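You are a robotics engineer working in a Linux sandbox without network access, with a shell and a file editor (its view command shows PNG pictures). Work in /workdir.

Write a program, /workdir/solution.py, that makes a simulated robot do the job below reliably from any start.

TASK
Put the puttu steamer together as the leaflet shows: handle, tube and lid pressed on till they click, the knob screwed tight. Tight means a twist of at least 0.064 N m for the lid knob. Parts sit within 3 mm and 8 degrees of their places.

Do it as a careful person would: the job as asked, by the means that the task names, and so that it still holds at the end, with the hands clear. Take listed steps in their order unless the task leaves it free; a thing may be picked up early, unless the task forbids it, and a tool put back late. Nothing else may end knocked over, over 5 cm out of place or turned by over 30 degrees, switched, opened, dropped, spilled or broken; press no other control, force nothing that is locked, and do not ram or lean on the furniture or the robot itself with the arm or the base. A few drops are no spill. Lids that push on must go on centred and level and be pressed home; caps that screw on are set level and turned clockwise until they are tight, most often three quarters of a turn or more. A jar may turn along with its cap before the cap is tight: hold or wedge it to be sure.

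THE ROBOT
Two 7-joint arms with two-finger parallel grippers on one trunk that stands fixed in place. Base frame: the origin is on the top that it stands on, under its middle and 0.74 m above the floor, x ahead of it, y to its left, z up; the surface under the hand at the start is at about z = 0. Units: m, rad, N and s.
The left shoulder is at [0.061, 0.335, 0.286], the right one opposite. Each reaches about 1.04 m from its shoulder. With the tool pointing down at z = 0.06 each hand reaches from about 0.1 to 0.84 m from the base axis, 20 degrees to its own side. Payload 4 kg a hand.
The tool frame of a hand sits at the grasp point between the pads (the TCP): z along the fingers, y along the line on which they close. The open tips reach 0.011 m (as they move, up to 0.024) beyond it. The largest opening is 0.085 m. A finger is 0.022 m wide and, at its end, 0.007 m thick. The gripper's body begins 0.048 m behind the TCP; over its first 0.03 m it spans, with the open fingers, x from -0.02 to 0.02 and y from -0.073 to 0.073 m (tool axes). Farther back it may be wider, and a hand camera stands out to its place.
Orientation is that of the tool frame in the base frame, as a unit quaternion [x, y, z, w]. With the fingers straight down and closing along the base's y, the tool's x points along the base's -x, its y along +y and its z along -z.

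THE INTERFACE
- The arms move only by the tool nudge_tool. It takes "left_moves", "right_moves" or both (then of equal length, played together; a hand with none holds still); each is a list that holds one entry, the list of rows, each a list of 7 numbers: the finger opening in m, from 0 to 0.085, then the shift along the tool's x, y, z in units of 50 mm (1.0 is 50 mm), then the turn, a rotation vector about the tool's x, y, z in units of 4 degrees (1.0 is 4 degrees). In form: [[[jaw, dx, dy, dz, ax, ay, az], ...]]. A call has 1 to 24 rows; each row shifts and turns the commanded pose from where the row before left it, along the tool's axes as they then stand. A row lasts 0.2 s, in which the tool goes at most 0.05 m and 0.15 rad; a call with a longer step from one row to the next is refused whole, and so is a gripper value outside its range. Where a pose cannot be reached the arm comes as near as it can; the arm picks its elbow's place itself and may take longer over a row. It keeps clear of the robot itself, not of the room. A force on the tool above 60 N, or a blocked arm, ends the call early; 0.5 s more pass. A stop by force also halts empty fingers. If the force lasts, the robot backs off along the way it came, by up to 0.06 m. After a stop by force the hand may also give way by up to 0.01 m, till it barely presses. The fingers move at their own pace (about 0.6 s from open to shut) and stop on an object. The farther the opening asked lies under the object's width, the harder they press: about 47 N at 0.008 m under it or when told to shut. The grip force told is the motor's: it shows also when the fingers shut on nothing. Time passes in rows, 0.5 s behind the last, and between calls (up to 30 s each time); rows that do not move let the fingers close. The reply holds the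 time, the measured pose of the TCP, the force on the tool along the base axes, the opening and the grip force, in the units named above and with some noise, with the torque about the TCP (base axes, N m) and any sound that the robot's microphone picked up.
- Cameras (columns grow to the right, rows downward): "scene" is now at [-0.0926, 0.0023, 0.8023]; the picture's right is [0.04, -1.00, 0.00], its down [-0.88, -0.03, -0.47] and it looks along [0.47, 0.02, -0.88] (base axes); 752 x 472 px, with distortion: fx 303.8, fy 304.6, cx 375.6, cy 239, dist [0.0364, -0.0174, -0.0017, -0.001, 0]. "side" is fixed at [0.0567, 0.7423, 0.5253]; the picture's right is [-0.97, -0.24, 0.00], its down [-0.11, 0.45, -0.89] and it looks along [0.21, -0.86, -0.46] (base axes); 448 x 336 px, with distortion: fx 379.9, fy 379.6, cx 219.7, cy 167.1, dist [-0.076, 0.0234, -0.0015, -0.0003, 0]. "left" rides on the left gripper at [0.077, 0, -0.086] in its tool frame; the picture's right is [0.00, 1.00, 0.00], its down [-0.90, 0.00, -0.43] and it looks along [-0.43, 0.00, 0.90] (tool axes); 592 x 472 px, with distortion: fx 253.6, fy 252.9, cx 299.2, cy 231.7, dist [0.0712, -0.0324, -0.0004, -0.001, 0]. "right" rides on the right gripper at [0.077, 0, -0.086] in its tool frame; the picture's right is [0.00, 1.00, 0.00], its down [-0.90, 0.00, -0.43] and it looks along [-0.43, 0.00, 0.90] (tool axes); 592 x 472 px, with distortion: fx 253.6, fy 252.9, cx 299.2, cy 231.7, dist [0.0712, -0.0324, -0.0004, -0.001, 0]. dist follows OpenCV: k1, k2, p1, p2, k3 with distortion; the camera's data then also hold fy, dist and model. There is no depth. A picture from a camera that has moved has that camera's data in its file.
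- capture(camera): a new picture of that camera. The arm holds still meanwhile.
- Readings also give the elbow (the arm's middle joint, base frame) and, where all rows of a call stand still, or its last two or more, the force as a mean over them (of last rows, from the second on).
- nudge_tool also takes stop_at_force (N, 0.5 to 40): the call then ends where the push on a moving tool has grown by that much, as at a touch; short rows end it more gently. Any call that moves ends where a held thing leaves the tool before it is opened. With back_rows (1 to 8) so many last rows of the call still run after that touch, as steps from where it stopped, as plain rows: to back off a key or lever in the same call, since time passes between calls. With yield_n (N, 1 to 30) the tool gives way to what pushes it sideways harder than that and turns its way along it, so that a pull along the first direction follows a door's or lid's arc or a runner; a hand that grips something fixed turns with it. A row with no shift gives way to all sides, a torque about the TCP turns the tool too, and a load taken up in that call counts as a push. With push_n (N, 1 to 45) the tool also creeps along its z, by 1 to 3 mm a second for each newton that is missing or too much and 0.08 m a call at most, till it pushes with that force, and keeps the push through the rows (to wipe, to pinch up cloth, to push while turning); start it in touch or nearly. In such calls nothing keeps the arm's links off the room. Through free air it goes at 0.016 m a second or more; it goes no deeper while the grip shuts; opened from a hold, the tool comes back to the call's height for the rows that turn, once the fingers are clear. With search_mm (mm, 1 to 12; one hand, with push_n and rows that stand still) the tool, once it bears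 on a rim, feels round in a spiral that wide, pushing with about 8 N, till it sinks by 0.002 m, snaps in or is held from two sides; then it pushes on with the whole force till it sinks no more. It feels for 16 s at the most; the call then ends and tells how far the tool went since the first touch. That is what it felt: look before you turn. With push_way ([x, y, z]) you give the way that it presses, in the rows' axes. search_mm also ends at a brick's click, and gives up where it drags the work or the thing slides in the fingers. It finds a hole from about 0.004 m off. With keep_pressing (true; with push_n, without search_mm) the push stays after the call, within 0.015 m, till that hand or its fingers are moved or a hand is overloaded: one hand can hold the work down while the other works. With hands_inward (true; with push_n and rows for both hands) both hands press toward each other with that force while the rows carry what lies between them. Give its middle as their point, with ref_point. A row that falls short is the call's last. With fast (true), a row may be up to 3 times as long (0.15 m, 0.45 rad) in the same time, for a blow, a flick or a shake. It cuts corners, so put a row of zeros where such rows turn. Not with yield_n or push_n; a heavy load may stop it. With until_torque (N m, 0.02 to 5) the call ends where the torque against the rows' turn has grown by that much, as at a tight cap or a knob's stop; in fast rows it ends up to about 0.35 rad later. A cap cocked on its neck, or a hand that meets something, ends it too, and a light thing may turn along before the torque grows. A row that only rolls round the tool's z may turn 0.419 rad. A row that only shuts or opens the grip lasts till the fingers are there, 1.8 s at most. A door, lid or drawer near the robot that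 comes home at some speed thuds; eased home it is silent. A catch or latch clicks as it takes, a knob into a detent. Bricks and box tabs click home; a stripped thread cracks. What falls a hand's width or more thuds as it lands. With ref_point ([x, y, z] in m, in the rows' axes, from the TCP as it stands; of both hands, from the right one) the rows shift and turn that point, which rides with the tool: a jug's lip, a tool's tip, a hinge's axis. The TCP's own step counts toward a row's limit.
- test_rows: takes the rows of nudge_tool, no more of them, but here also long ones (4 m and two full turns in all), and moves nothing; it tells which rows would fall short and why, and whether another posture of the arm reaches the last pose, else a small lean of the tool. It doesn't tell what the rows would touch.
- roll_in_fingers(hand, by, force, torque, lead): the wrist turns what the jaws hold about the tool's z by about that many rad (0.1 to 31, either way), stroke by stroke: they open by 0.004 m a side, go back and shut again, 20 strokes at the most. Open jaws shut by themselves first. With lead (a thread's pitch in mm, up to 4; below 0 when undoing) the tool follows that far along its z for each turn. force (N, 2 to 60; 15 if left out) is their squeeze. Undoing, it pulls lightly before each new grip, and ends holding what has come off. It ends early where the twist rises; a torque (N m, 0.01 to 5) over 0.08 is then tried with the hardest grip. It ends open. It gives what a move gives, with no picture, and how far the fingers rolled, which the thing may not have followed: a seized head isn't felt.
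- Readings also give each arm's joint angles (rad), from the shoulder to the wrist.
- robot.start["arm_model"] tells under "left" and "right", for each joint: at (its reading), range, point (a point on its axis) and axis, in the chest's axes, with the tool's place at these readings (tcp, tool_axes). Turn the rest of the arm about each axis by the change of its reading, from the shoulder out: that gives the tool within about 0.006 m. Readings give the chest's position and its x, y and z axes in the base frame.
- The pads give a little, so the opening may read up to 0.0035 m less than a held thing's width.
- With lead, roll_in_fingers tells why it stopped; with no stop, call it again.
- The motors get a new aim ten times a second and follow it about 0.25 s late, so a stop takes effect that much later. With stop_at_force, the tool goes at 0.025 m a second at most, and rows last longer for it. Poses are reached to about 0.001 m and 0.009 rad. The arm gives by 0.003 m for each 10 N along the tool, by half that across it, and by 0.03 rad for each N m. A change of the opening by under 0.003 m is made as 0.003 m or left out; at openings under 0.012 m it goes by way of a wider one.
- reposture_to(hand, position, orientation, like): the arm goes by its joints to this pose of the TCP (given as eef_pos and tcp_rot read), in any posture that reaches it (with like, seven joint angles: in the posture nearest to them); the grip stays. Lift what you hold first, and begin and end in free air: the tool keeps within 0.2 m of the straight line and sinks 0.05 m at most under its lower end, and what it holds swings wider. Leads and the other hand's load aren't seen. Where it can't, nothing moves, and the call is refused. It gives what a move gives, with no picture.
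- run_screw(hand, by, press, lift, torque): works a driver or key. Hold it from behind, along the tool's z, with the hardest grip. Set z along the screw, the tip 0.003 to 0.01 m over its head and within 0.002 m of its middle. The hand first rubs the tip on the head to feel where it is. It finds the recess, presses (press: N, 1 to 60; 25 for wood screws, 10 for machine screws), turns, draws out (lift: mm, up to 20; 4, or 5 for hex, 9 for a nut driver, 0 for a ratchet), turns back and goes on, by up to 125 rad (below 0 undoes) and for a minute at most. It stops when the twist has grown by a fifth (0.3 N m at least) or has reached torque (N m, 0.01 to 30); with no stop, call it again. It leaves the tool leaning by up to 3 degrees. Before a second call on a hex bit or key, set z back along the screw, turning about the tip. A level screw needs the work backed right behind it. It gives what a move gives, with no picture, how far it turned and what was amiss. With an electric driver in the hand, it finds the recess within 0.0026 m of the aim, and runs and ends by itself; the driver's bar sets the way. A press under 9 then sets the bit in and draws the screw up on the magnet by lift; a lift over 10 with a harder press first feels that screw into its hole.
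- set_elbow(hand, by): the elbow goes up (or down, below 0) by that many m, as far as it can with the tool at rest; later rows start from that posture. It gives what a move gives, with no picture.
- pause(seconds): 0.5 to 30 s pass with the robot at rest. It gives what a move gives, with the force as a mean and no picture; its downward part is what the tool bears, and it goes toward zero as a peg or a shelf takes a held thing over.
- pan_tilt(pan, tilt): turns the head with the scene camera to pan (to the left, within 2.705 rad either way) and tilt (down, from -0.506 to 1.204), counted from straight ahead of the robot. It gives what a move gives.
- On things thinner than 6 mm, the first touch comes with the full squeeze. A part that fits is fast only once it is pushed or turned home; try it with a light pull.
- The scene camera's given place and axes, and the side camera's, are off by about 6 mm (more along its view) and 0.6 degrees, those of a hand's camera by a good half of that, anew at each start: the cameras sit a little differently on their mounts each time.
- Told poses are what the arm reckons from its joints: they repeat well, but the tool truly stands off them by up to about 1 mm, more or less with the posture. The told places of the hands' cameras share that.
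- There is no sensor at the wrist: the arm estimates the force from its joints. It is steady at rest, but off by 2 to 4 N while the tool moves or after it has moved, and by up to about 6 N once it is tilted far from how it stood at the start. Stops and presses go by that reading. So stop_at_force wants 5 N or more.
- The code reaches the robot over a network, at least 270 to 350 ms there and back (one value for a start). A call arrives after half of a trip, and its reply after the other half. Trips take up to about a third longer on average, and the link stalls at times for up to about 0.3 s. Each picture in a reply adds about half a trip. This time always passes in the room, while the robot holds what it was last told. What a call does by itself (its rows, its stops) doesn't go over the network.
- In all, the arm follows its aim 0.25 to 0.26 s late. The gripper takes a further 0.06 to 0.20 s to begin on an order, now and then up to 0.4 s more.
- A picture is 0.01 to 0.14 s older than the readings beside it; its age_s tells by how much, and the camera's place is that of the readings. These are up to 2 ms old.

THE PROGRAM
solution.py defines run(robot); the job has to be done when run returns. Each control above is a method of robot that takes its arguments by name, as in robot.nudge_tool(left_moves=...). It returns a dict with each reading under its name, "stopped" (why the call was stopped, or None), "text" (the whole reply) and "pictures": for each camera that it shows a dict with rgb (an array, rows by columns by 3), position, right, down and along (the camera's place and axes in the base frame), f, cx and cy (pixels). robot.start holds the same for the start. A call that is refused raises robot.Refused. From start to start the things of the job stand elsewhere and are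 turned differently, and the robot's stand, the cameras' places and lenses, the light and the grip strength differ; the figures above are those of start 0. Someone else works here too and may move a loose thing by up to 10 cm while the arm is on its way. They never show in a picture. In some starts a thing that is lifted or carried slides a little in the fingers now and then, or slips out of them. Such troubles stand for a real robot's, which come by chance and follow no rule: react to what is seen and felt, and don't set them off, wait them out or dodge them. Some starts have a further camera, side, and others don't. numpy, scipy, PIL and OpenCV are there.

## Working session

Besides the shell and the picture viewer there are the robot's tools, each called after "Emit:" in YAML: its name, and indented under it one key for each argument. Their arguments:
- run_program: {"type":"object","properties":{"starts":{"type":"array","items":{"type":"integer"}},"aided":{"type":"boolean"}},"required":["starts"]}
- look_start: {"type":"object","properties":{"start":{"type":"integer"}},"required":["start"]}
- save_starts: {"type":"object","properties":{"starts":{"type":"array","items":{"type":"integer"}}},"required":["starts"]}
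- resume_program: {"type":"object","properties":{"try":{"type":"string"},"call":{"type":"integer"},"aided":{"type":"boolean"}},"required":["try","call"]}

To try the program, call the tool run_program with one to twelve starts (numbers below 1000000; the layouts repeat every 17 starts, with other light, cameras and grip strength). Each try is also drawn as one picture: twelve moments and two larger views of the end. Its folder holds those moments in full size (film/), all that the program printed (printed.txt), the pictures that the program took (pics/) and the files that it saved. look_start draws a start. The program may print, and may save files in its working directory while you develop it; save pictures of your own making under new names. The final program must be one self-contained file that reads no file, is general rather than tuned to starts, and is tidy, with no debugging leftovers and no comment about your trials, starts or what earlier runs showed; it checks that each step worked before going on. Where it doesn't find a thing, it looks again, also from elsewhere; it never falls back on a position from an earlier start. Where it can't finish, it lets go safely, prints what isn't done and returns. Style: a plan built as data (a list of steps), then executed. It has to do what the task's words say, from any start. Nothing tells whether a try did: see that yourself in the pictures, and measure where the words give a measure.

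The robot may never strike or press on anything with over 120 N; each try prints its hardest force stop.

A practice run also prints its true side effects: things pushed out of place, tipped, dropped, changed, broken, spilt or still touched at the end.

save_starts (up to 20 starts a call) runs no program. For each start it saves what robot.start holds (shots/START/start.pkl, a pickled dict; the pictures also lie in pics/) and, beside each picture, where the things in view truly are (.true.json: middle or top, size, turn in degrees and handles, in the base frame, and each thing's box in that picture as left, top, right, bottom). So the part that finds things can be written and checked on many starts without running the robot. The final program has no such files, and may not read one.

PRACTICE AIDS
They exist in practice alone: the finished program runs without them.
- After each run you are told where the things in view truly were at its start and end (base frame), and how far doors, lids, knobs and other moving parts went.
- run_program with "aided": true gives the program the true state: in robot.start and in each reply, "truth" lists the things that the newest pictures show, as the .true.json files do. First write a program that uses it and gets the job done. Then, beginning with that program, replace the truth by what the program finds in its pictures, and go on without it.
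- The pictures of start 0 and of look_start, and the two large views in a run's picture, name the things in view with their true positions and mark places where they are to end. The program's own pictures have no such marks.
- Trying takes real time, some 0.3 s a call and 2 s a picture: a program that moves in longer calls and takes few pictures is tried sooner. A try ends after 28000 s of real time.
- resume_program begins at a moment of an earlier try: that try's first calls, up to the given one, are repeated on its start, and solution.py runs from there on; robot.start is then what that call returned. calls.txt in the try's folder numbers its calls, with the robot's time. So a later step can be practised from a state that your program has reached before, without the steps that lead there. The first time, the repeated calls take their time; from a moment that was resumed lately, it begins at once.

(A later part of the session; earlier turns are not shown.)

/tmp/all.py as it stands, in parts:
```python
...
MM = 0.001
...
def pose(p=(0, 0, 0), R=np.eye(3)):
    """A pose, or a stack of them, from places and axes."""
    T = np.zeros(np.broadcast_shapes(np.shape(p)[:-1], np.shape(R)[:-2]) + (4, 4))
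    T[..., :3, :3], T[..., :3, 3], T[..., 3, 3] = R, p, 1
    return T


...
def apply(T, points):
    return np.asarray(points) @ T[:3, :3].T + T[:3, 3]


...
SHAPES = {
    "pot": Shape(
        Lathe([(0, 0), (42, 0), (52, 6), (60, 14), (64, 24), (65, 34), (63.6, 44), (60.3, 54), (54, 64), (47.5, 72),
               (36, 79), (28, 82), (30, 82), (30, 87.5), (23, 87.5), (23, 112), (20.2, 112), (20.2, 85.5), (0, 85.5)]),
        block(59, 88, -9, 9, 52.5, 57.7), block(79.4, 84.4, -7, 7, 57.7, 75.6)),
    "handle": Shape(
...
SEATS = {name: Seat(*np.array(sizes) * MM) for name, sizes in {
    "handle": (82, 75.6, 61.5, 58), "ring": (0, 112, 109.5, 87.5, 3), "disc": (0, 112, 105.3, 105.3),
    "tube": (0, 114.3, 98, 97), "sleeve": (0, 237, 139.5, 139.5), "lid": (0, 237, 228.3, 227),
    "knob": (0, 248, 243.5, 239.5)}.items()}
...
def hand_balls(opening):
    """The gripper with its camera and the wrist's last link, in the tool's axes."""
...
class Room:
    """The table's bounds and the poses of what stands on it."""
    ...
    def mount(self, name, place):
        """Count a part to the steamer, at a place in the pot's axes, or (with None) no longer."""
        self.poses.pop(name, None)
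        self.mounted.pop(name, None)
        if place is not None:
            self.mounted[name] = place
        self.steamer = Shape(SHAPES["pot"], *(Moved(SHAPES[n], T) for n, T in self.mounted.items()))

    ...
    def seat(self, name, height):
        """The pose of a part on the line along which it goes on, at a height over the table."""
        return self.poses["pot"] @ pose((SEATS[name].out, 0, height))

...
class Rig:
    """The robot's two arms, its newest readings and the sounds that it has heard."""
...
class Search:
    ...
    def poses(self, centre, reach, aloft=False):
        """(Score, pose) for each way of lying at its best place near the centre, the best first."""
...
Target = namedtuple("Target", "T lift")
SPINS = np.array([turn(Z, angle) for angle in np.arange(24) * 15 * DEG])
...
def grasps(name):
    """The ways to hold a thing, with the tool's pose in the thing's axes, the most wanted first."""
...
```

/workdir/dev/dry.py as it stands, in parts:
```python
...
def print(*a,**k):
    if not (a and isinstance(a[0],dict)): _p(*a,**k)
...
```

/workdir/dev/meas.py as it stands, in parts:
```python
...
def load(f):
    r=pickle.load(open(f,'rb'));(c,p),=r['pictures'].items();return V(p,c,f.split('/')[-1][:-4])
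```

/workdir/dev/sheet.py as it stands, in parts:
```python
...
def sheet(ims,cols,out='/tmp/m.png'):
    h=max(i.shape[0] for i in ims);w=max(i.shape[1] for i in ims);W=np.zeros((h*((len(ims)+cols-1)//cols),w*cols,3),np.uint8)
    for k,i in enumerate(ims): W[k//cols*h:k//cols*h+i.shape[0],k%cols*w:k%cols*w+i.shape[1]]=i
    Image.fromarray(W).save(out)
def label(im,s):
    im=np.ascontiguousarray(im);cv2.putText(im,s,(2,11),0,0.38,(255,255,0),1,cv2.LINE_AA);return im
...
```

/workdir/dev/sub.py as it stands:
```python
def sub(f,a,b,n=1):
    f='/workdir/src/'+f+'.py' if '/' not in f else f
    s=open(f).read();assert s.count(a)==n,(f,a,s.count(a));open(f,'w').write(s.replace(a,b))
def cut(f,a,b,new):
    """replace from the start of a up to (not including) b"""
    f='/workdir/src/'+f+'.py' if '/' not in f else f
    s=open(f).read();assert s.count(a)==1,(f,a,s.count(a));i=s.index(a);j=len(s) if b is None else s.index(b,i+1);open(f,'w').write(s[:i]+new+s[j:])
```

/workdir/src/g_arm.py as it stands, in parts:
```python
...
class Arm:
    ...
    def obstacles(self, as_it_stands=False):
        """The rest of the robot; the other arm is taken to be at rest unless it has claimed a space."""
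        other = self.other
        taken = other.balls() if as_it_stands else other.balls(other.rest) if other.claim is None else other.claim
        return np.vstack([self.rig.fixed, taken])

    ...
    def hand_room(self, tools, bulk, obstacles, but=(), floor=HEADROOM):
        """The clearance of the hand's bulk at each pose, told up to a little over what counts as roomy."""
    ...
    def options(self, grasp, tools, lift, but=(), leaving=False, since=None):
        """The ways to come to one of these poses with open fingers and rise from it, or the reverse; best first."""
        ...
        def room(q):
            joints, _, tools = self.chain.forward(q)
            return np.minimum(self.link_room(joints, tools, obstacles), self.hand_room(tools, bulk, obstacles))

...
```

```bash
cd /workdir; export OMP_NUM_THREADS=1 OPENBLAS_NUM_THREADS=1; (timeout 560 python dev/dry.py 4 13 9 1 8 14 16 0 2 > /tmp/dryA.txt 2>&1 &) ; timeout 560 python dev/dry.py 5 12 3 6 7 10 11 15 > /tmp/dryB.txt 2>&1; sleep 5; cat /tmp/dryA.txt /tmp/dryB.txt
```

```text
Traceback (most recent call last):
  File "/workdir/dev/dry.py", line 56, in <module>
    t0=time.process_time();ok=carry_out(job,step)
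                              ~~~~~~~~~^^^^^^^^^^
  File "/tmp/all.py", line 1980, in carry_out
    step.action(job, *step.arguments)
    ~~~~~~~~~~~^^^^^^^^^^^^^^^^^^^^^^
  File "/tmp/all.py", line 1852, in press_home
    with self.working(grasp, tools, "neck" if name == "handle" else None) as arm:
         ~~~~~~~~~~~~^^^^^^^^^^^^^^^^^^^^^^^^^^^^^^^^^^^^^^^^^^^^^^^^^^^^
  File "/tmp/all.py", line 1891, in working
    work, steady = self.share_out(grasp, tools, hold, rolling)
                   ~~~~~~~~~~~~~~^^^^^^^^^^^^^^^^^^^^^^^^^^^^^
  File "/tmp/all.py", line 1914, in share_out
    for way in grasps(hold))
               ~~~~~~^^^^^^
  File "/tmp/all.py", line 1567, in grasps
    for pinch in PINCHES[name]:
                 ~~~~~~~^^^^^^
KeyError: None
set the gasket on the neck: no hand can get at the ring
set the gasket on the neck: no hand can get at the ring
5 l:w26 lean0 tilt0 [handle 1s] r:w46 lean55 tilt55 [handle 1s] [ring 1s] FAILED | calls 95 pics 33 sim 219 cpu 4
Traceback (most recent call last):
  File "/workdir/dev/dry.py", line 56, in <module>
    t0=time.process_time();ok=carry_out(job,step)
                              ~~~~~~~~~^^^^^^^^^^
  File "/tmp/all.py", line 1980, in carry_out
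    step.action(job, *step.arguments)
    ~~~~~~~~~~~^^^^^^^^^^^^^^^^^^^^^^
  File "/tmp/all.py", line 1852, in press_home
    with self.working(grasp, tools, "neck" if name == "handle" else None) as arm:
         ~~~~~~~~~~~~^^^^^^^^^^^^^^^^^^^^^^^^^^^^^^^^^^^^^^^^^^^^^^^^^^^^
  File "/tmp/all.py", line 1891, in working
    work, steady = self.share_out(grasp, tools, hold, rolling)
                   ~~~~~~~~~~~~~~^^^^^^^^^^^^^^^^^^^^^^^^^^^^^
  File "/tmp/all.py", line 1914, in share_out
    for way in grasps(hold))
               ~~~~~~^^^^^^
  File "/tmp/all.py", line 1567, in grasps
    for pinch in PINCHES[name]:
                 ~~~~~~~^^^^^^
KeyError: None
```

```bash
cd /workdir; export OMP_NUM_THREADS=1 OPENBLAS_NUM_THREADS=1; PYTHONPATH=dev python - <<'E'
from sub import *
sub('n_job','''                         for way in grasps(hold))
                steady = next(filter(None, holds), [None])[0] if hold else None
''','''                         for way in (grasps(hold) if hold else ()))
                steady = next(filter(None, holds), [None])[0]
''')
E
(timeout 560 python dev/dry.py 4 13 9 1 8 14 16 0 2 > /tmp/dryA.txt 2>&1 &) ; timeout 560 python dev/dry.py 5 12 3 6 7 10 11 15 > /tmp/dryB.txt 2>&1; sleep 15; cat /tmp/dryA.txt /tmp/dryB.txt; python - <<'E'
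import pickle,numpy as np
np.set_printoptions(precision=3,suppress=True)
W=pickle.load(open('/workdir/dev/worlds.pkl','rb'))
for n in (5,12):
    for k,T in W[n]['poses'].items(): print(n,k,T[:3,3],T[:3,2])
E
```

```text
4 r:w21 lean45 tilt38 l:w26 lean0 tilt20 [handle 2s] r:w46 lean55 tilt55 [handle 1s] r:w7 lean0 tilt0 [ring 2s] [ring 1s] l:w12 lean20 tilt40 [disc 1s] l:w52 lean60 tilt38 [tube 1s] [tube 0s] r:w60 lean0 tilt0 [sleeve 1s] r:w59 lean0 tilt22 [lid 1s] [lid 0s] l:w26 lean0 tilt0 [knob 1s] r:w52 lean70 tilt70 l:w26 lean0 tilt0 [knob 1s] | calls 299 pics 116 sim 579 cpu 12
13 l:w26 lean20 tilt20 [handle 1s] l:w46 lean40 tilt40 [handle 1s] l:w7 lean0 tilt19 [ring 3s] [ring 1s] r:w12 lean0 tilt0 [disc 1s] l:w52 lean60 tilt39 [tube 1s] [tube 0s] r:w60 lean0 tilt0 [sleeve 1s] r:w59 lean0 tilt0 [lid 1s] [lid 0s] l:w26 lean0 tilt0 [knob 4s] r:w52 lean70 tilt70 l:w26 lean0 tilt0 [knob 1s] | calls 287 pics 112 sim 545 cpu 16
set the handle on its tab: an arm finds no way
set the handle on its tab: an arm finds no way
9 l:w26 lean0 tilt0 [handle 1s] FAILED | calls 54 pics 15 sim 133 cpu 2
1 r:w26 lean20 tilt20 [handle 1s] l:w46 lean55 tilt55 [handle 1s] l:w7 lean0 tilt0 [ring 2s] [ring 1s] l:w12 lean0 tilt0 [disc 3s] l:w52 lean60 tilt33 [tube 1s] [tube 0s] r:w60 lean0 tilt11 [sleeve 1s] r:w59 lean0 tilt0 [lid 1s] [lid 0s] l:w15 lean180 tilt0 r:w26 lean0 tilt90 [knob 3s] l:w52 lean70 tilt70 r:w26 lean0 tilt0 [knob 1s] | calls 308 pics 116 sim 588 cpu 16
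8 l:w26 lean0 tilt0 [handle 1s] r:w46 lean55 tilt55 [handle 1s] l:w7 lean0 tilt18 [ring 1s] [ring 1s] l:w12 lean0 tilt0 [disc 2s] l:w52 lean60 tilt33 [tube 1s] [tube 0s] r:w60 lean0 tilt0 [sleeve 3s] r:w59 lean0 tilt13 [lid 1s] [lid 0s] r:w15 lean135 tilt45 l:w26 lean0 tilt71 [knob 2s] r:w52 lean70 tilt70 l:w26 lean0 tilt0 [knob 1s] | calls 300 pics 116 sim 570 cpu 14
14 l:w26 lean20 tilt20 [handle 1s] r:w46 lean25 tilt25 [handle 1s] l:w7 lean0 tilt0 [ring 3s] [ring 1s] l:w12 lean20 tilt20 [disc 1s] l:w52 lean25 tilt66 [tube 2s] [tube 0s] l:w60 lean0 tilt0 [sleeve 1s] l:w59 lean45 tilt26 [lid 1s] [lid 0s] r:w26 lean25 tilt39 [knob 3s] l:w52 lean70 tilt70 r:w26 lean0 tilt0 [knob 1s] | calls 282 pics 112 sim 534 cpu 16
set the handle on its tab: no camera can get a view
set the handle on its tab: no camera can get a view
16 l:w26 lean20 tilt13 [handle 6s] FAILED | calls 58 pics 17 sim 148 cpu 7
0 l:w26 lean0 tilt0 [handle 1s] r:w46 lean25 tilt25 [handle 2s] l:w7 lean0 tilt0 [ring 1s] [ring 1s] r:w12 lean0 tilt0 [disc 1s] l:w52 lean60 tilt35 [tube 1s] [tube 0s] r:w60 lean0 tilt0 [sleeve 1s] r:w59 lean0 tilt0 [lid 1s] [lid 0s] l:w26 lean0 tilt0 [knob 1s] r:w52 lean70 tilt70 l:w26 lean0 tilt0 [knob 1s] | calls 288 pics 112 sim 547 cpu 11
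2 r:w26 lean20 tilt20 [handle 1s] l:w46 lean40 tilt40 [handle 1s] l:w7 lean0 tilt0 [ring 3s] [ring 1s] l:w12 lean0 tilt0 [disc 1s] r:w52 lean90 tilt9 [tube 2s] [tube 0s] l:w60 lean0 tilt15 [sleeve 1s] l:w59 lean0 tilt0 [lid 1s] [lid 0s] r:w26 lean0 tilt0 [knob 1s] l:w52 lean70 tilt70 r:w26 lean0 tilt0 [knob 1s] | calls 282 pics 112 sim 547 cpu 14
set the gasket on the neck: no hand can get at the ring
set the gasket on the neck: no hand can get at the ring
5 l:w26 lean0 tilt0 [handle 1s] r:w46 lean55 tilt55 [handle 1s] [ring 1s] FAILED | calls 95 pics 33 sim 219 cpu 4
12 l:w26 lean0 tilt0 [handle 1s] r:w46 lean25 tilt25 [handle 1s] r:w7 lean0 tilt0 [ring 1s] [ring 0s] l:w12 lean20 tilt40 [disc 2s] l:w52 lean75 tilt24 [tube 2s] [tube 0s] l:w60 lean0 tilt0 [sleeve 1s] l:w59 lean0 tilt0 [lid 1s] [lid 0s] l:w26 lean0 tilt0 [knob 1s] l:w52 lean70 tilt70 r:w26 lean0 tilt0 [knob 1s] | calls 309 pics 112 sim 619 cpu 13
3 r:w26 lean20 tilt20 [handle 1s] l:w46 lean25 tilt25 [handle 1s] l:w7 lean0 tilt0 [ring 1s] [ring 1s] r:w12 lean0 tilt0 [disc 1s] r:w52 lean60 tilt32 [tube 1s] [tube 0s] r:w60 lean25 tilt25 [sleeve 1s] r:w59 lean0 tilt0 [lid 3s] [lid 0s] l:w26 lean0 tilt0 [knob 1s] r:w52 lean70 tilt70 l:w26 lean0 tilt0 [knob 1s] | calls 274 pics 112 sim 526 cpu 14
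6 l:w26 lean0 tilt0 [handle 1s] r:w46 lean25 tilt25 [handle 1s] r:w7 lean0 tilt17 [ring 1s] [ring 1s] l:w12 lean0 tilt0 [disc 1s] l:w52 lean60 tilt43 [tube 1s] [tube 0s] r:w60 lean0 tilt0 [sleeve 2s] r:w59 lean45 tilt45 [lid 1s] [lid 0s] l:w26 lean0 tilt7 [knob 1s] r:w52 lean70 tilt70 l:w26 lean0 tilt0 [knob 1s] | calls 284 pics 112 sim 533 cpu 11
7 l:w26 lean0 tilt11 [handle 1s] r:w46 lean55 tilt55 [handle 1s] l:w7 lean0 tilt0 [ring 2s] [ring 1s] l:w12 lean0 tilt0 [disc 1s] l:w52 lean60 tilt34 [tube 1s] [tube 0s] r:w60 lean0 tilt0 [sleeve 1s] r:w59 lean0 tilt19 [lid 1s] [lid 0s] l:w26 lean0 tilt0 [knob 1s] r:w52 lean70 tilt70 l:w26 lean0 tilt0 [knob 1s] | calls 260 pics 112 sim 471 cpu 11
10 l:w26 lean0 tilt0 [handle 2s] r:w46 lean55 tilt55 [handle 1s] r:w7 lean0 tilt0 [ring 1s] [ring 1s] r:w12 lean0 tilt0 [disc 2s] l:w52 lean60 tilt34 [tube 1s] [tube 0s] l:w60 lean0 tilt20 [sleeve 3s] r:w59 lean0 tilt18 [lid 1s] [lid 0s] r:w26 lean0 tilt0 [knob 1s] l:w52 lean70 tilt70 r:w26 lean0 tilt0 [knob 1s] | calls 279 pics 112 sim 522 cpu 14
11 l:w26 lean0 tilt0 [handle 1s] r:w46 lean25 tilt25 [handle 1s] r:w7 lean0 tilt20 [ring 1s] [ring 0s] r:w12 lean0 tilt0 [disc 1s] l:w52 lean75 tilt25 [tube 1s] [tube 0s] r:w60 lean0 tilt17 [sleeve 1s] r:w59 lean0 tilt0 [lid 4s] [lid 0s] r:w26 lean25 tilt29 [knob 1s] r:w52 lean70 tilt70 l:w26 lean0 tilt0 [knob 1s] | calls 290 pics 112 sim 554 cpu 14
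15 l:w26 lean0 tilt0 [handle 1s] l:w46 lean25 tilt25 [handle 1s] l:w7 lean0 tilt0 [ring 1s] [ring 1s] r:w12 lean0 tilt0 [disc 1s] r:w52 lean75 tilt19 [tube 1s] [tube 0s] r:w60 lean0 tilt16 [sleeve 1s] r:w59 lean0 tilt16 [lid 1s] [lid 0s] l:w26 lean0 tilt0 [knob 1s] r:w52 lean70 tilt70 l:w26 lean0 tilt0 [knob 1s] | calls 300 pics 112 sim 583 cpu 11
5 leaflet [0.453 0.025 0.   ] [0. 0. 1.]
5 pot [0.191 0.112 0.   ] [0. 0. 1.]
5 handle [ 0.182 -0.253  0.01 ] [0. 0. 1.]
5 ring [0.358 0.241 0.009] [-0.013 -0.298  0.954]
5 disc [0.17  0.407 0.01 ] [0. 0. 1.]
5 tube [0.352 0.364 0.044] [ 0.86   0.496 -0.122]
5 sleeve [ 0.348 -0.211  0.01 ] [0. 0. 1.]
5 lid [ 0.263 -0.262  0.008] [ 0.01  -0.276  0.961]
5 knob [ 0.346 -0.11   0.01 ] [0. 0. 1.]
12 leaflet [ 0.45  -0.173  0.   ] [0. 0. 1.]
12 pot [ 0.252 -0.     0.   ] [0. 0. 1.]
12 handle [ 0.157 -0.166  0.01 ] [0. 0. 1.]
12 ring [0.295 0.173 0.01 ] [0. 0. 1.]
12 disc [0.171 0.321 0.008] [0.145 0.397 0.906]
12 tube [0.333 0.184 0.045] [ 0.975 -0.172 -0.139]
12 sleeve [ 0.269 -0.219  0.01 ] [0. 0. 1.]
12 lid [ 0.333 -0.302  0.011] [0. 0. 1.]
12 knob [ 0.247 -0.318  0.01 ] [0. 0. 1.]
```

```bash
cd /workdir; export OMP_NUM_THREADS=1 OPENBLAS_NUM_THREADS=1; cat > /tmp/t.py <<'E'
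exec(open('/workdir/dev/data.py').read())
W=pickle.load(open('/workdir/dev/worlds.pkl','rb'));n=5
st=pickle.load(open(f'/workdir/shots/{n}/start.pkl','rb'));room=Room();rig=Rig(types.SimpleNamespace(start=st),room)
w=W[n];room.back,room.right,room.left=w['table'];room.boards=w['boards'];room.poses=dict(w['poses']);room.mount('handle',pose((0.082,0,0.058)))
print(room.poses['ring'],[b[:3,3] for b in room.boards],room.poses['pot'])
for g in grasps('ring'):
  tools=room.poses['ring']@SPINS@g.tool
  for a in rig.arms:
    print(a.hand,a.hand_room(tools,hand_balls(g.opening),a.obstacles(),('ring',),0)*1e3)
    print(len(a.options(g,tools,0.08,('ring',))))
    s=SEATS['ring'];t=Target(room.seat('ring',s.loose+3*MM),s.entry-s.loose+0.04)
    print('leave',len(a.options(g,t.T@SPINS@g.tool,t.lift,leaving=True)))
E
python /tmp/t.py
```

```text
[[ 1.   -0.04 -0.01  0.36]
 [ 0.03  0.95 -0.3   0.24]
 [ 0.02  0.3   0.95  0.01]
 [ 0.    0.    0.    1.  ]] [array([0.28, 0.33, 0.  ]), array([ 0.28, -0.17,  0.  ])] [[ 0.82 -0.57  0.    0.19]
 [ 0.57  0.82  0.    0.11]
 [ 0.    0.    1.    0.  ]
 [ 0.    0.    0.    1.  ]]
left [ -1.98  -1.    -3.49  -5.14  -5.55  -5.43  -8.87 -10.45 -13.54  -9.73  -4.66  -4.93  -5.59  -5.23  -1.86  -2.87  -6.8   -9.08 -10.52  -9.51  -9.08 -10.52  -9.66  -5.31]
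0
leave 24
right [ -1.98  -1.    -3.49  -5.14  -5.55  -5.43  -8.87 -10.45 -13.54  -9.73  -4.66  -4.93  -5.59  -5.23  -1.86  -2.87  -6.8   -9.08 -10.52  -9.51  -9.08 -10.52  -9.66  -5.31]
0
leave 24
left [ -1.98  -1.    -3.49  -5.14  -5.55  -5.43  -8.87 -10.45 -13.54  -9.73  -4.66  -4.93  -5.59  -5.23  -1.86  -2.87  -6.8   -9.08 -10.52  -9.51  -9.08 -10.52  -9.66  -5.31]
0
leave 24
right [ -1.98  -1.    -3.49  -5.14  -5.55  -5.43  -8.87 -10.45 -13.54  -9.73  -4.66  -4.93  -5.59  -5.23  -1.86  -2.87  -6.8   -9.08 -10.52  -9.51  -9.08 -10.52  -9.66  -5.31]
0
leave 24
```

View /workdir/shots/5/pics/000_scene.png

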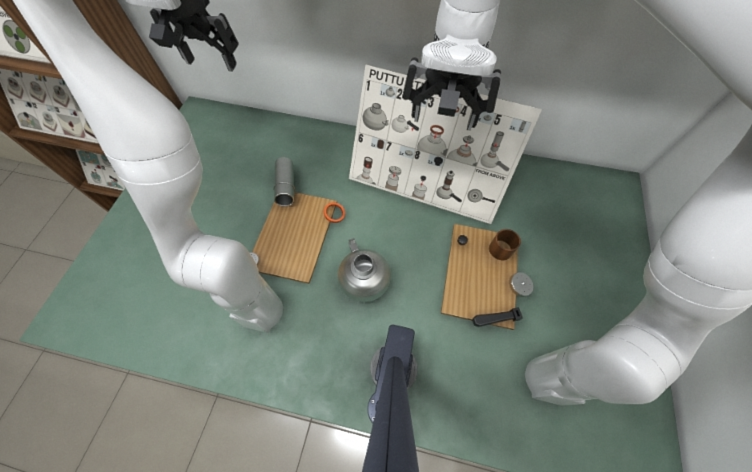

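```bash
cd /workdir; export OMP_NUM_THREADS=1 OPENBLAS_NUM_THREADS=1; cat > /tmp/t.py <<'E'
exec(open('/workdir/dev/data.py').read())
W=pickle.load(open('/workdir/dev/worlds.pkl','rb'))
st=pickle.load(open(f'/workdir/shots/0/start.pkl','rb'));room=Room();rig=Rig(types.SimpleNamespace(start=st),room)
ims=[]
for n in range(17):
    w=W[n];im=np.full((230,380,3),255,np.uint8)
    px=lambda p:np.int32(np.c_[190-p[:,1]*330,205-p[:,0]*330])
    def poly(sh,T,col):
        for c in sh.corners: cv2.fillConvexPoly(im,cv2.convexHull(px(apply(T,c))),col)
    for b in w['boards']: poly(SHAPES['board'],b,(240,220,180))
    for b in rig.fixed[rig.fixed[:,2]<0.2]: cv2.circle(im,tuple(px(b[None])[0]),int(b[3]*330),(150,150,150),-1)
    for k,T in w['poses'].items(): poly(SHAPES[k],T,dict(leaflet=(200,200,255),pot=(100,100,100),ring=(255,100,0),sleeve=(130,70,0),handle=(0,0,0),knob=(0,0,0),lid=(0,160,160),disc=(0,160,0),tube=(60,60,200))[k])
    poly(SHAPES['handle'],w['poses']['pot']@pose((0.082,0,0)),(255,0,0))
    ims.append(label(im,str(n)))
sheet(ims,4,'/tmp/s.png')
E
cat dev/sheet.py; python /tmp/t.py
```

```text
import sys,pickle,glob,numpy as np,cv2
from PIL import Image
def sheet(ims,cols,out='/tmp/m.png'):
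    h=max(i.shape[0] for i in ims);w=max(i.shape[1] for i in ims);W=np.zeros((h*((len(ims)+cols-1)//cols),w*cols,3),np.uint8)
    for k,i in enumerate(ims): W[k//cols*h:k//cols*h+i.shape[0],k%cols*w:k%cols*w+i.shape[1]]=i
    Image.fromarray(W).save(out)
def label(im,s):
    im=np.ascontiguousarray(im);cv2.putText(im,s,(2,11),0,0.38,(255,255,0),1,cv2.LINE_AA);return im
if __name__=='__main__':
    cols,scale=int(sys.argv[1]),float(sys.argv[2]);ims=[]
    for f in sys.argv[3:]:
        r=pickle.load(open(f,'rb'));(c,p),=r['pictures'].items();im=p['rgb']
        if scale<0: h=int(-scale);im=im[232-h:232+h,299-h:299+h]
        else: im=cv2.resize(im,None,fx=scale,fy=scale,interpolation=cv2.INTER_AREA)
        ims.append(label(im,f.split('start')[-1][:-4]))
    sheet(ims,cols)
```

View /tmp/s.png

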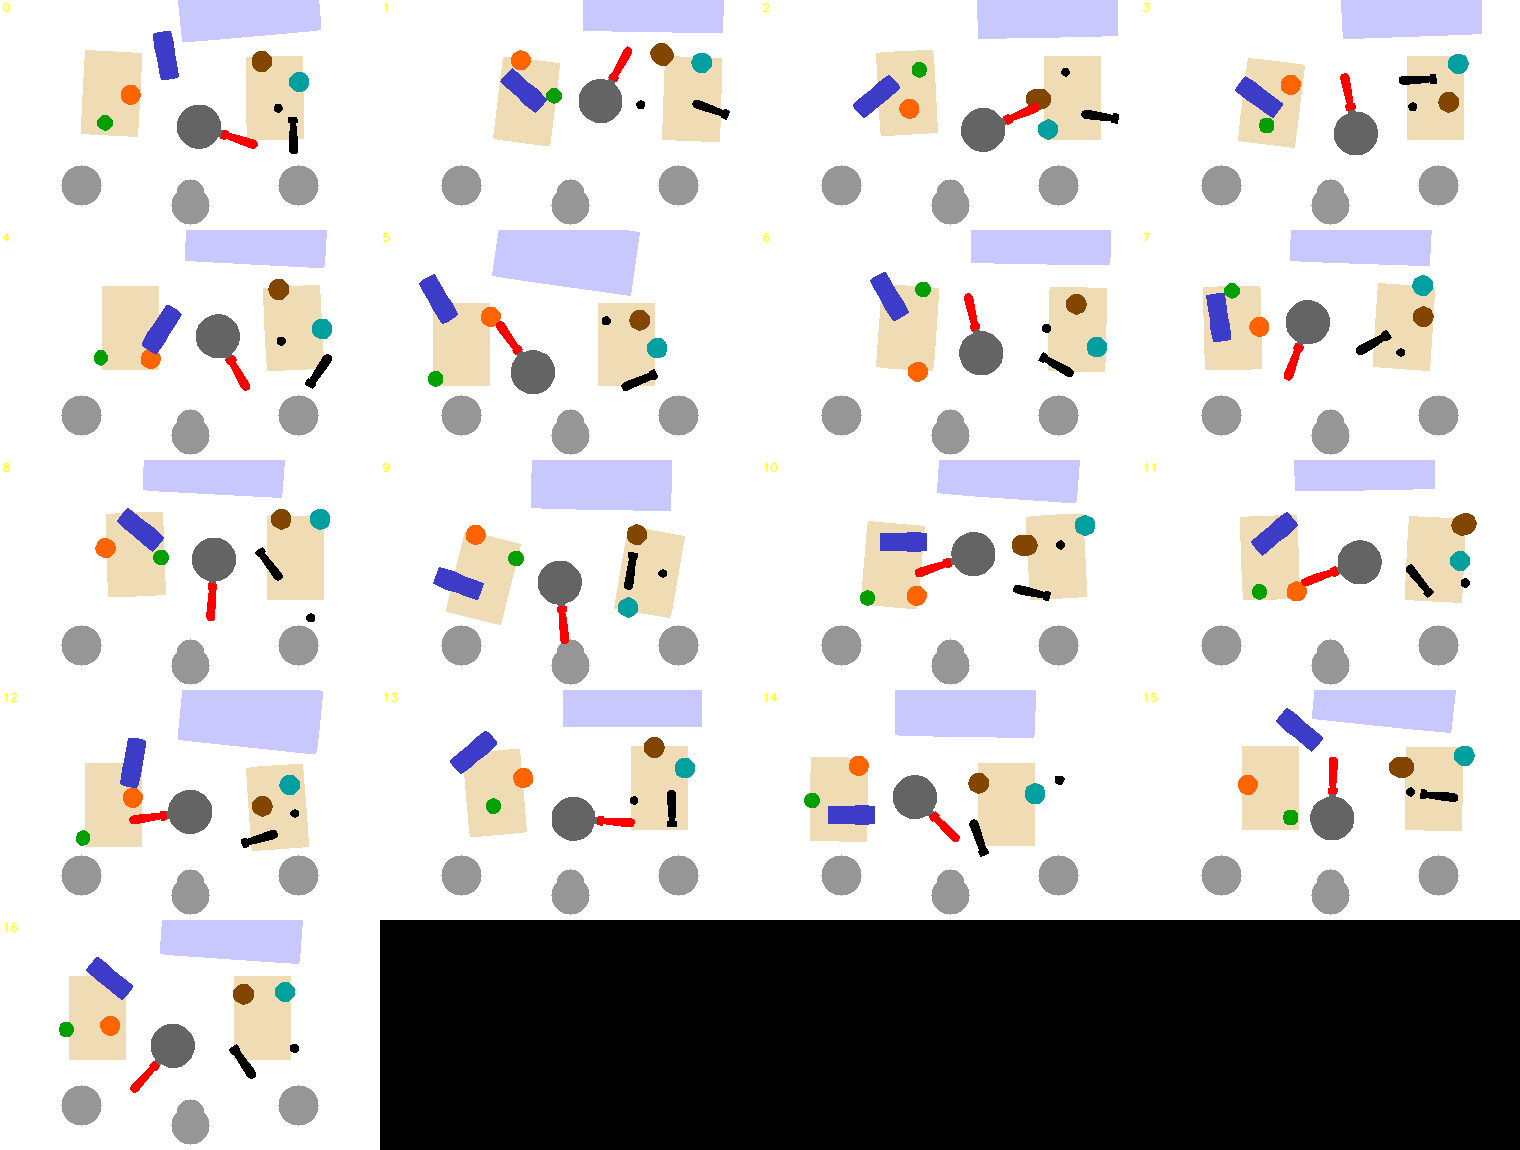

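```bash
cd /workdir; ls runs | tail -30; ls runs/025_*
```

```text
008_start0
009_start0
010_start0
011_start0
012_start0
013_start0
014_start0
015_start0
016_start0
017_start0
018_start0
019_start0
020_start0
021_start0
022_start3
023_start3
023_start5
024_start0
024_start1
024_start2
024_start3
024_start4
024_start5
024_start6
024_start7
024_start8
025_start13
025_start23
025_start5
025_start6
runs/025_start13:
calls.txt
film
film.png
pics
printed.txt
solution.py

runs/025_start23:
calls.txt
film
film.png
pics
printed.txt
solution.py

runs/025_start5:
calls.txt
film
film.png
pics
printed.txt
solution.py

runs/025_start6:
calls.txt
film
film.png
pics
printed.txt
solution.py
```

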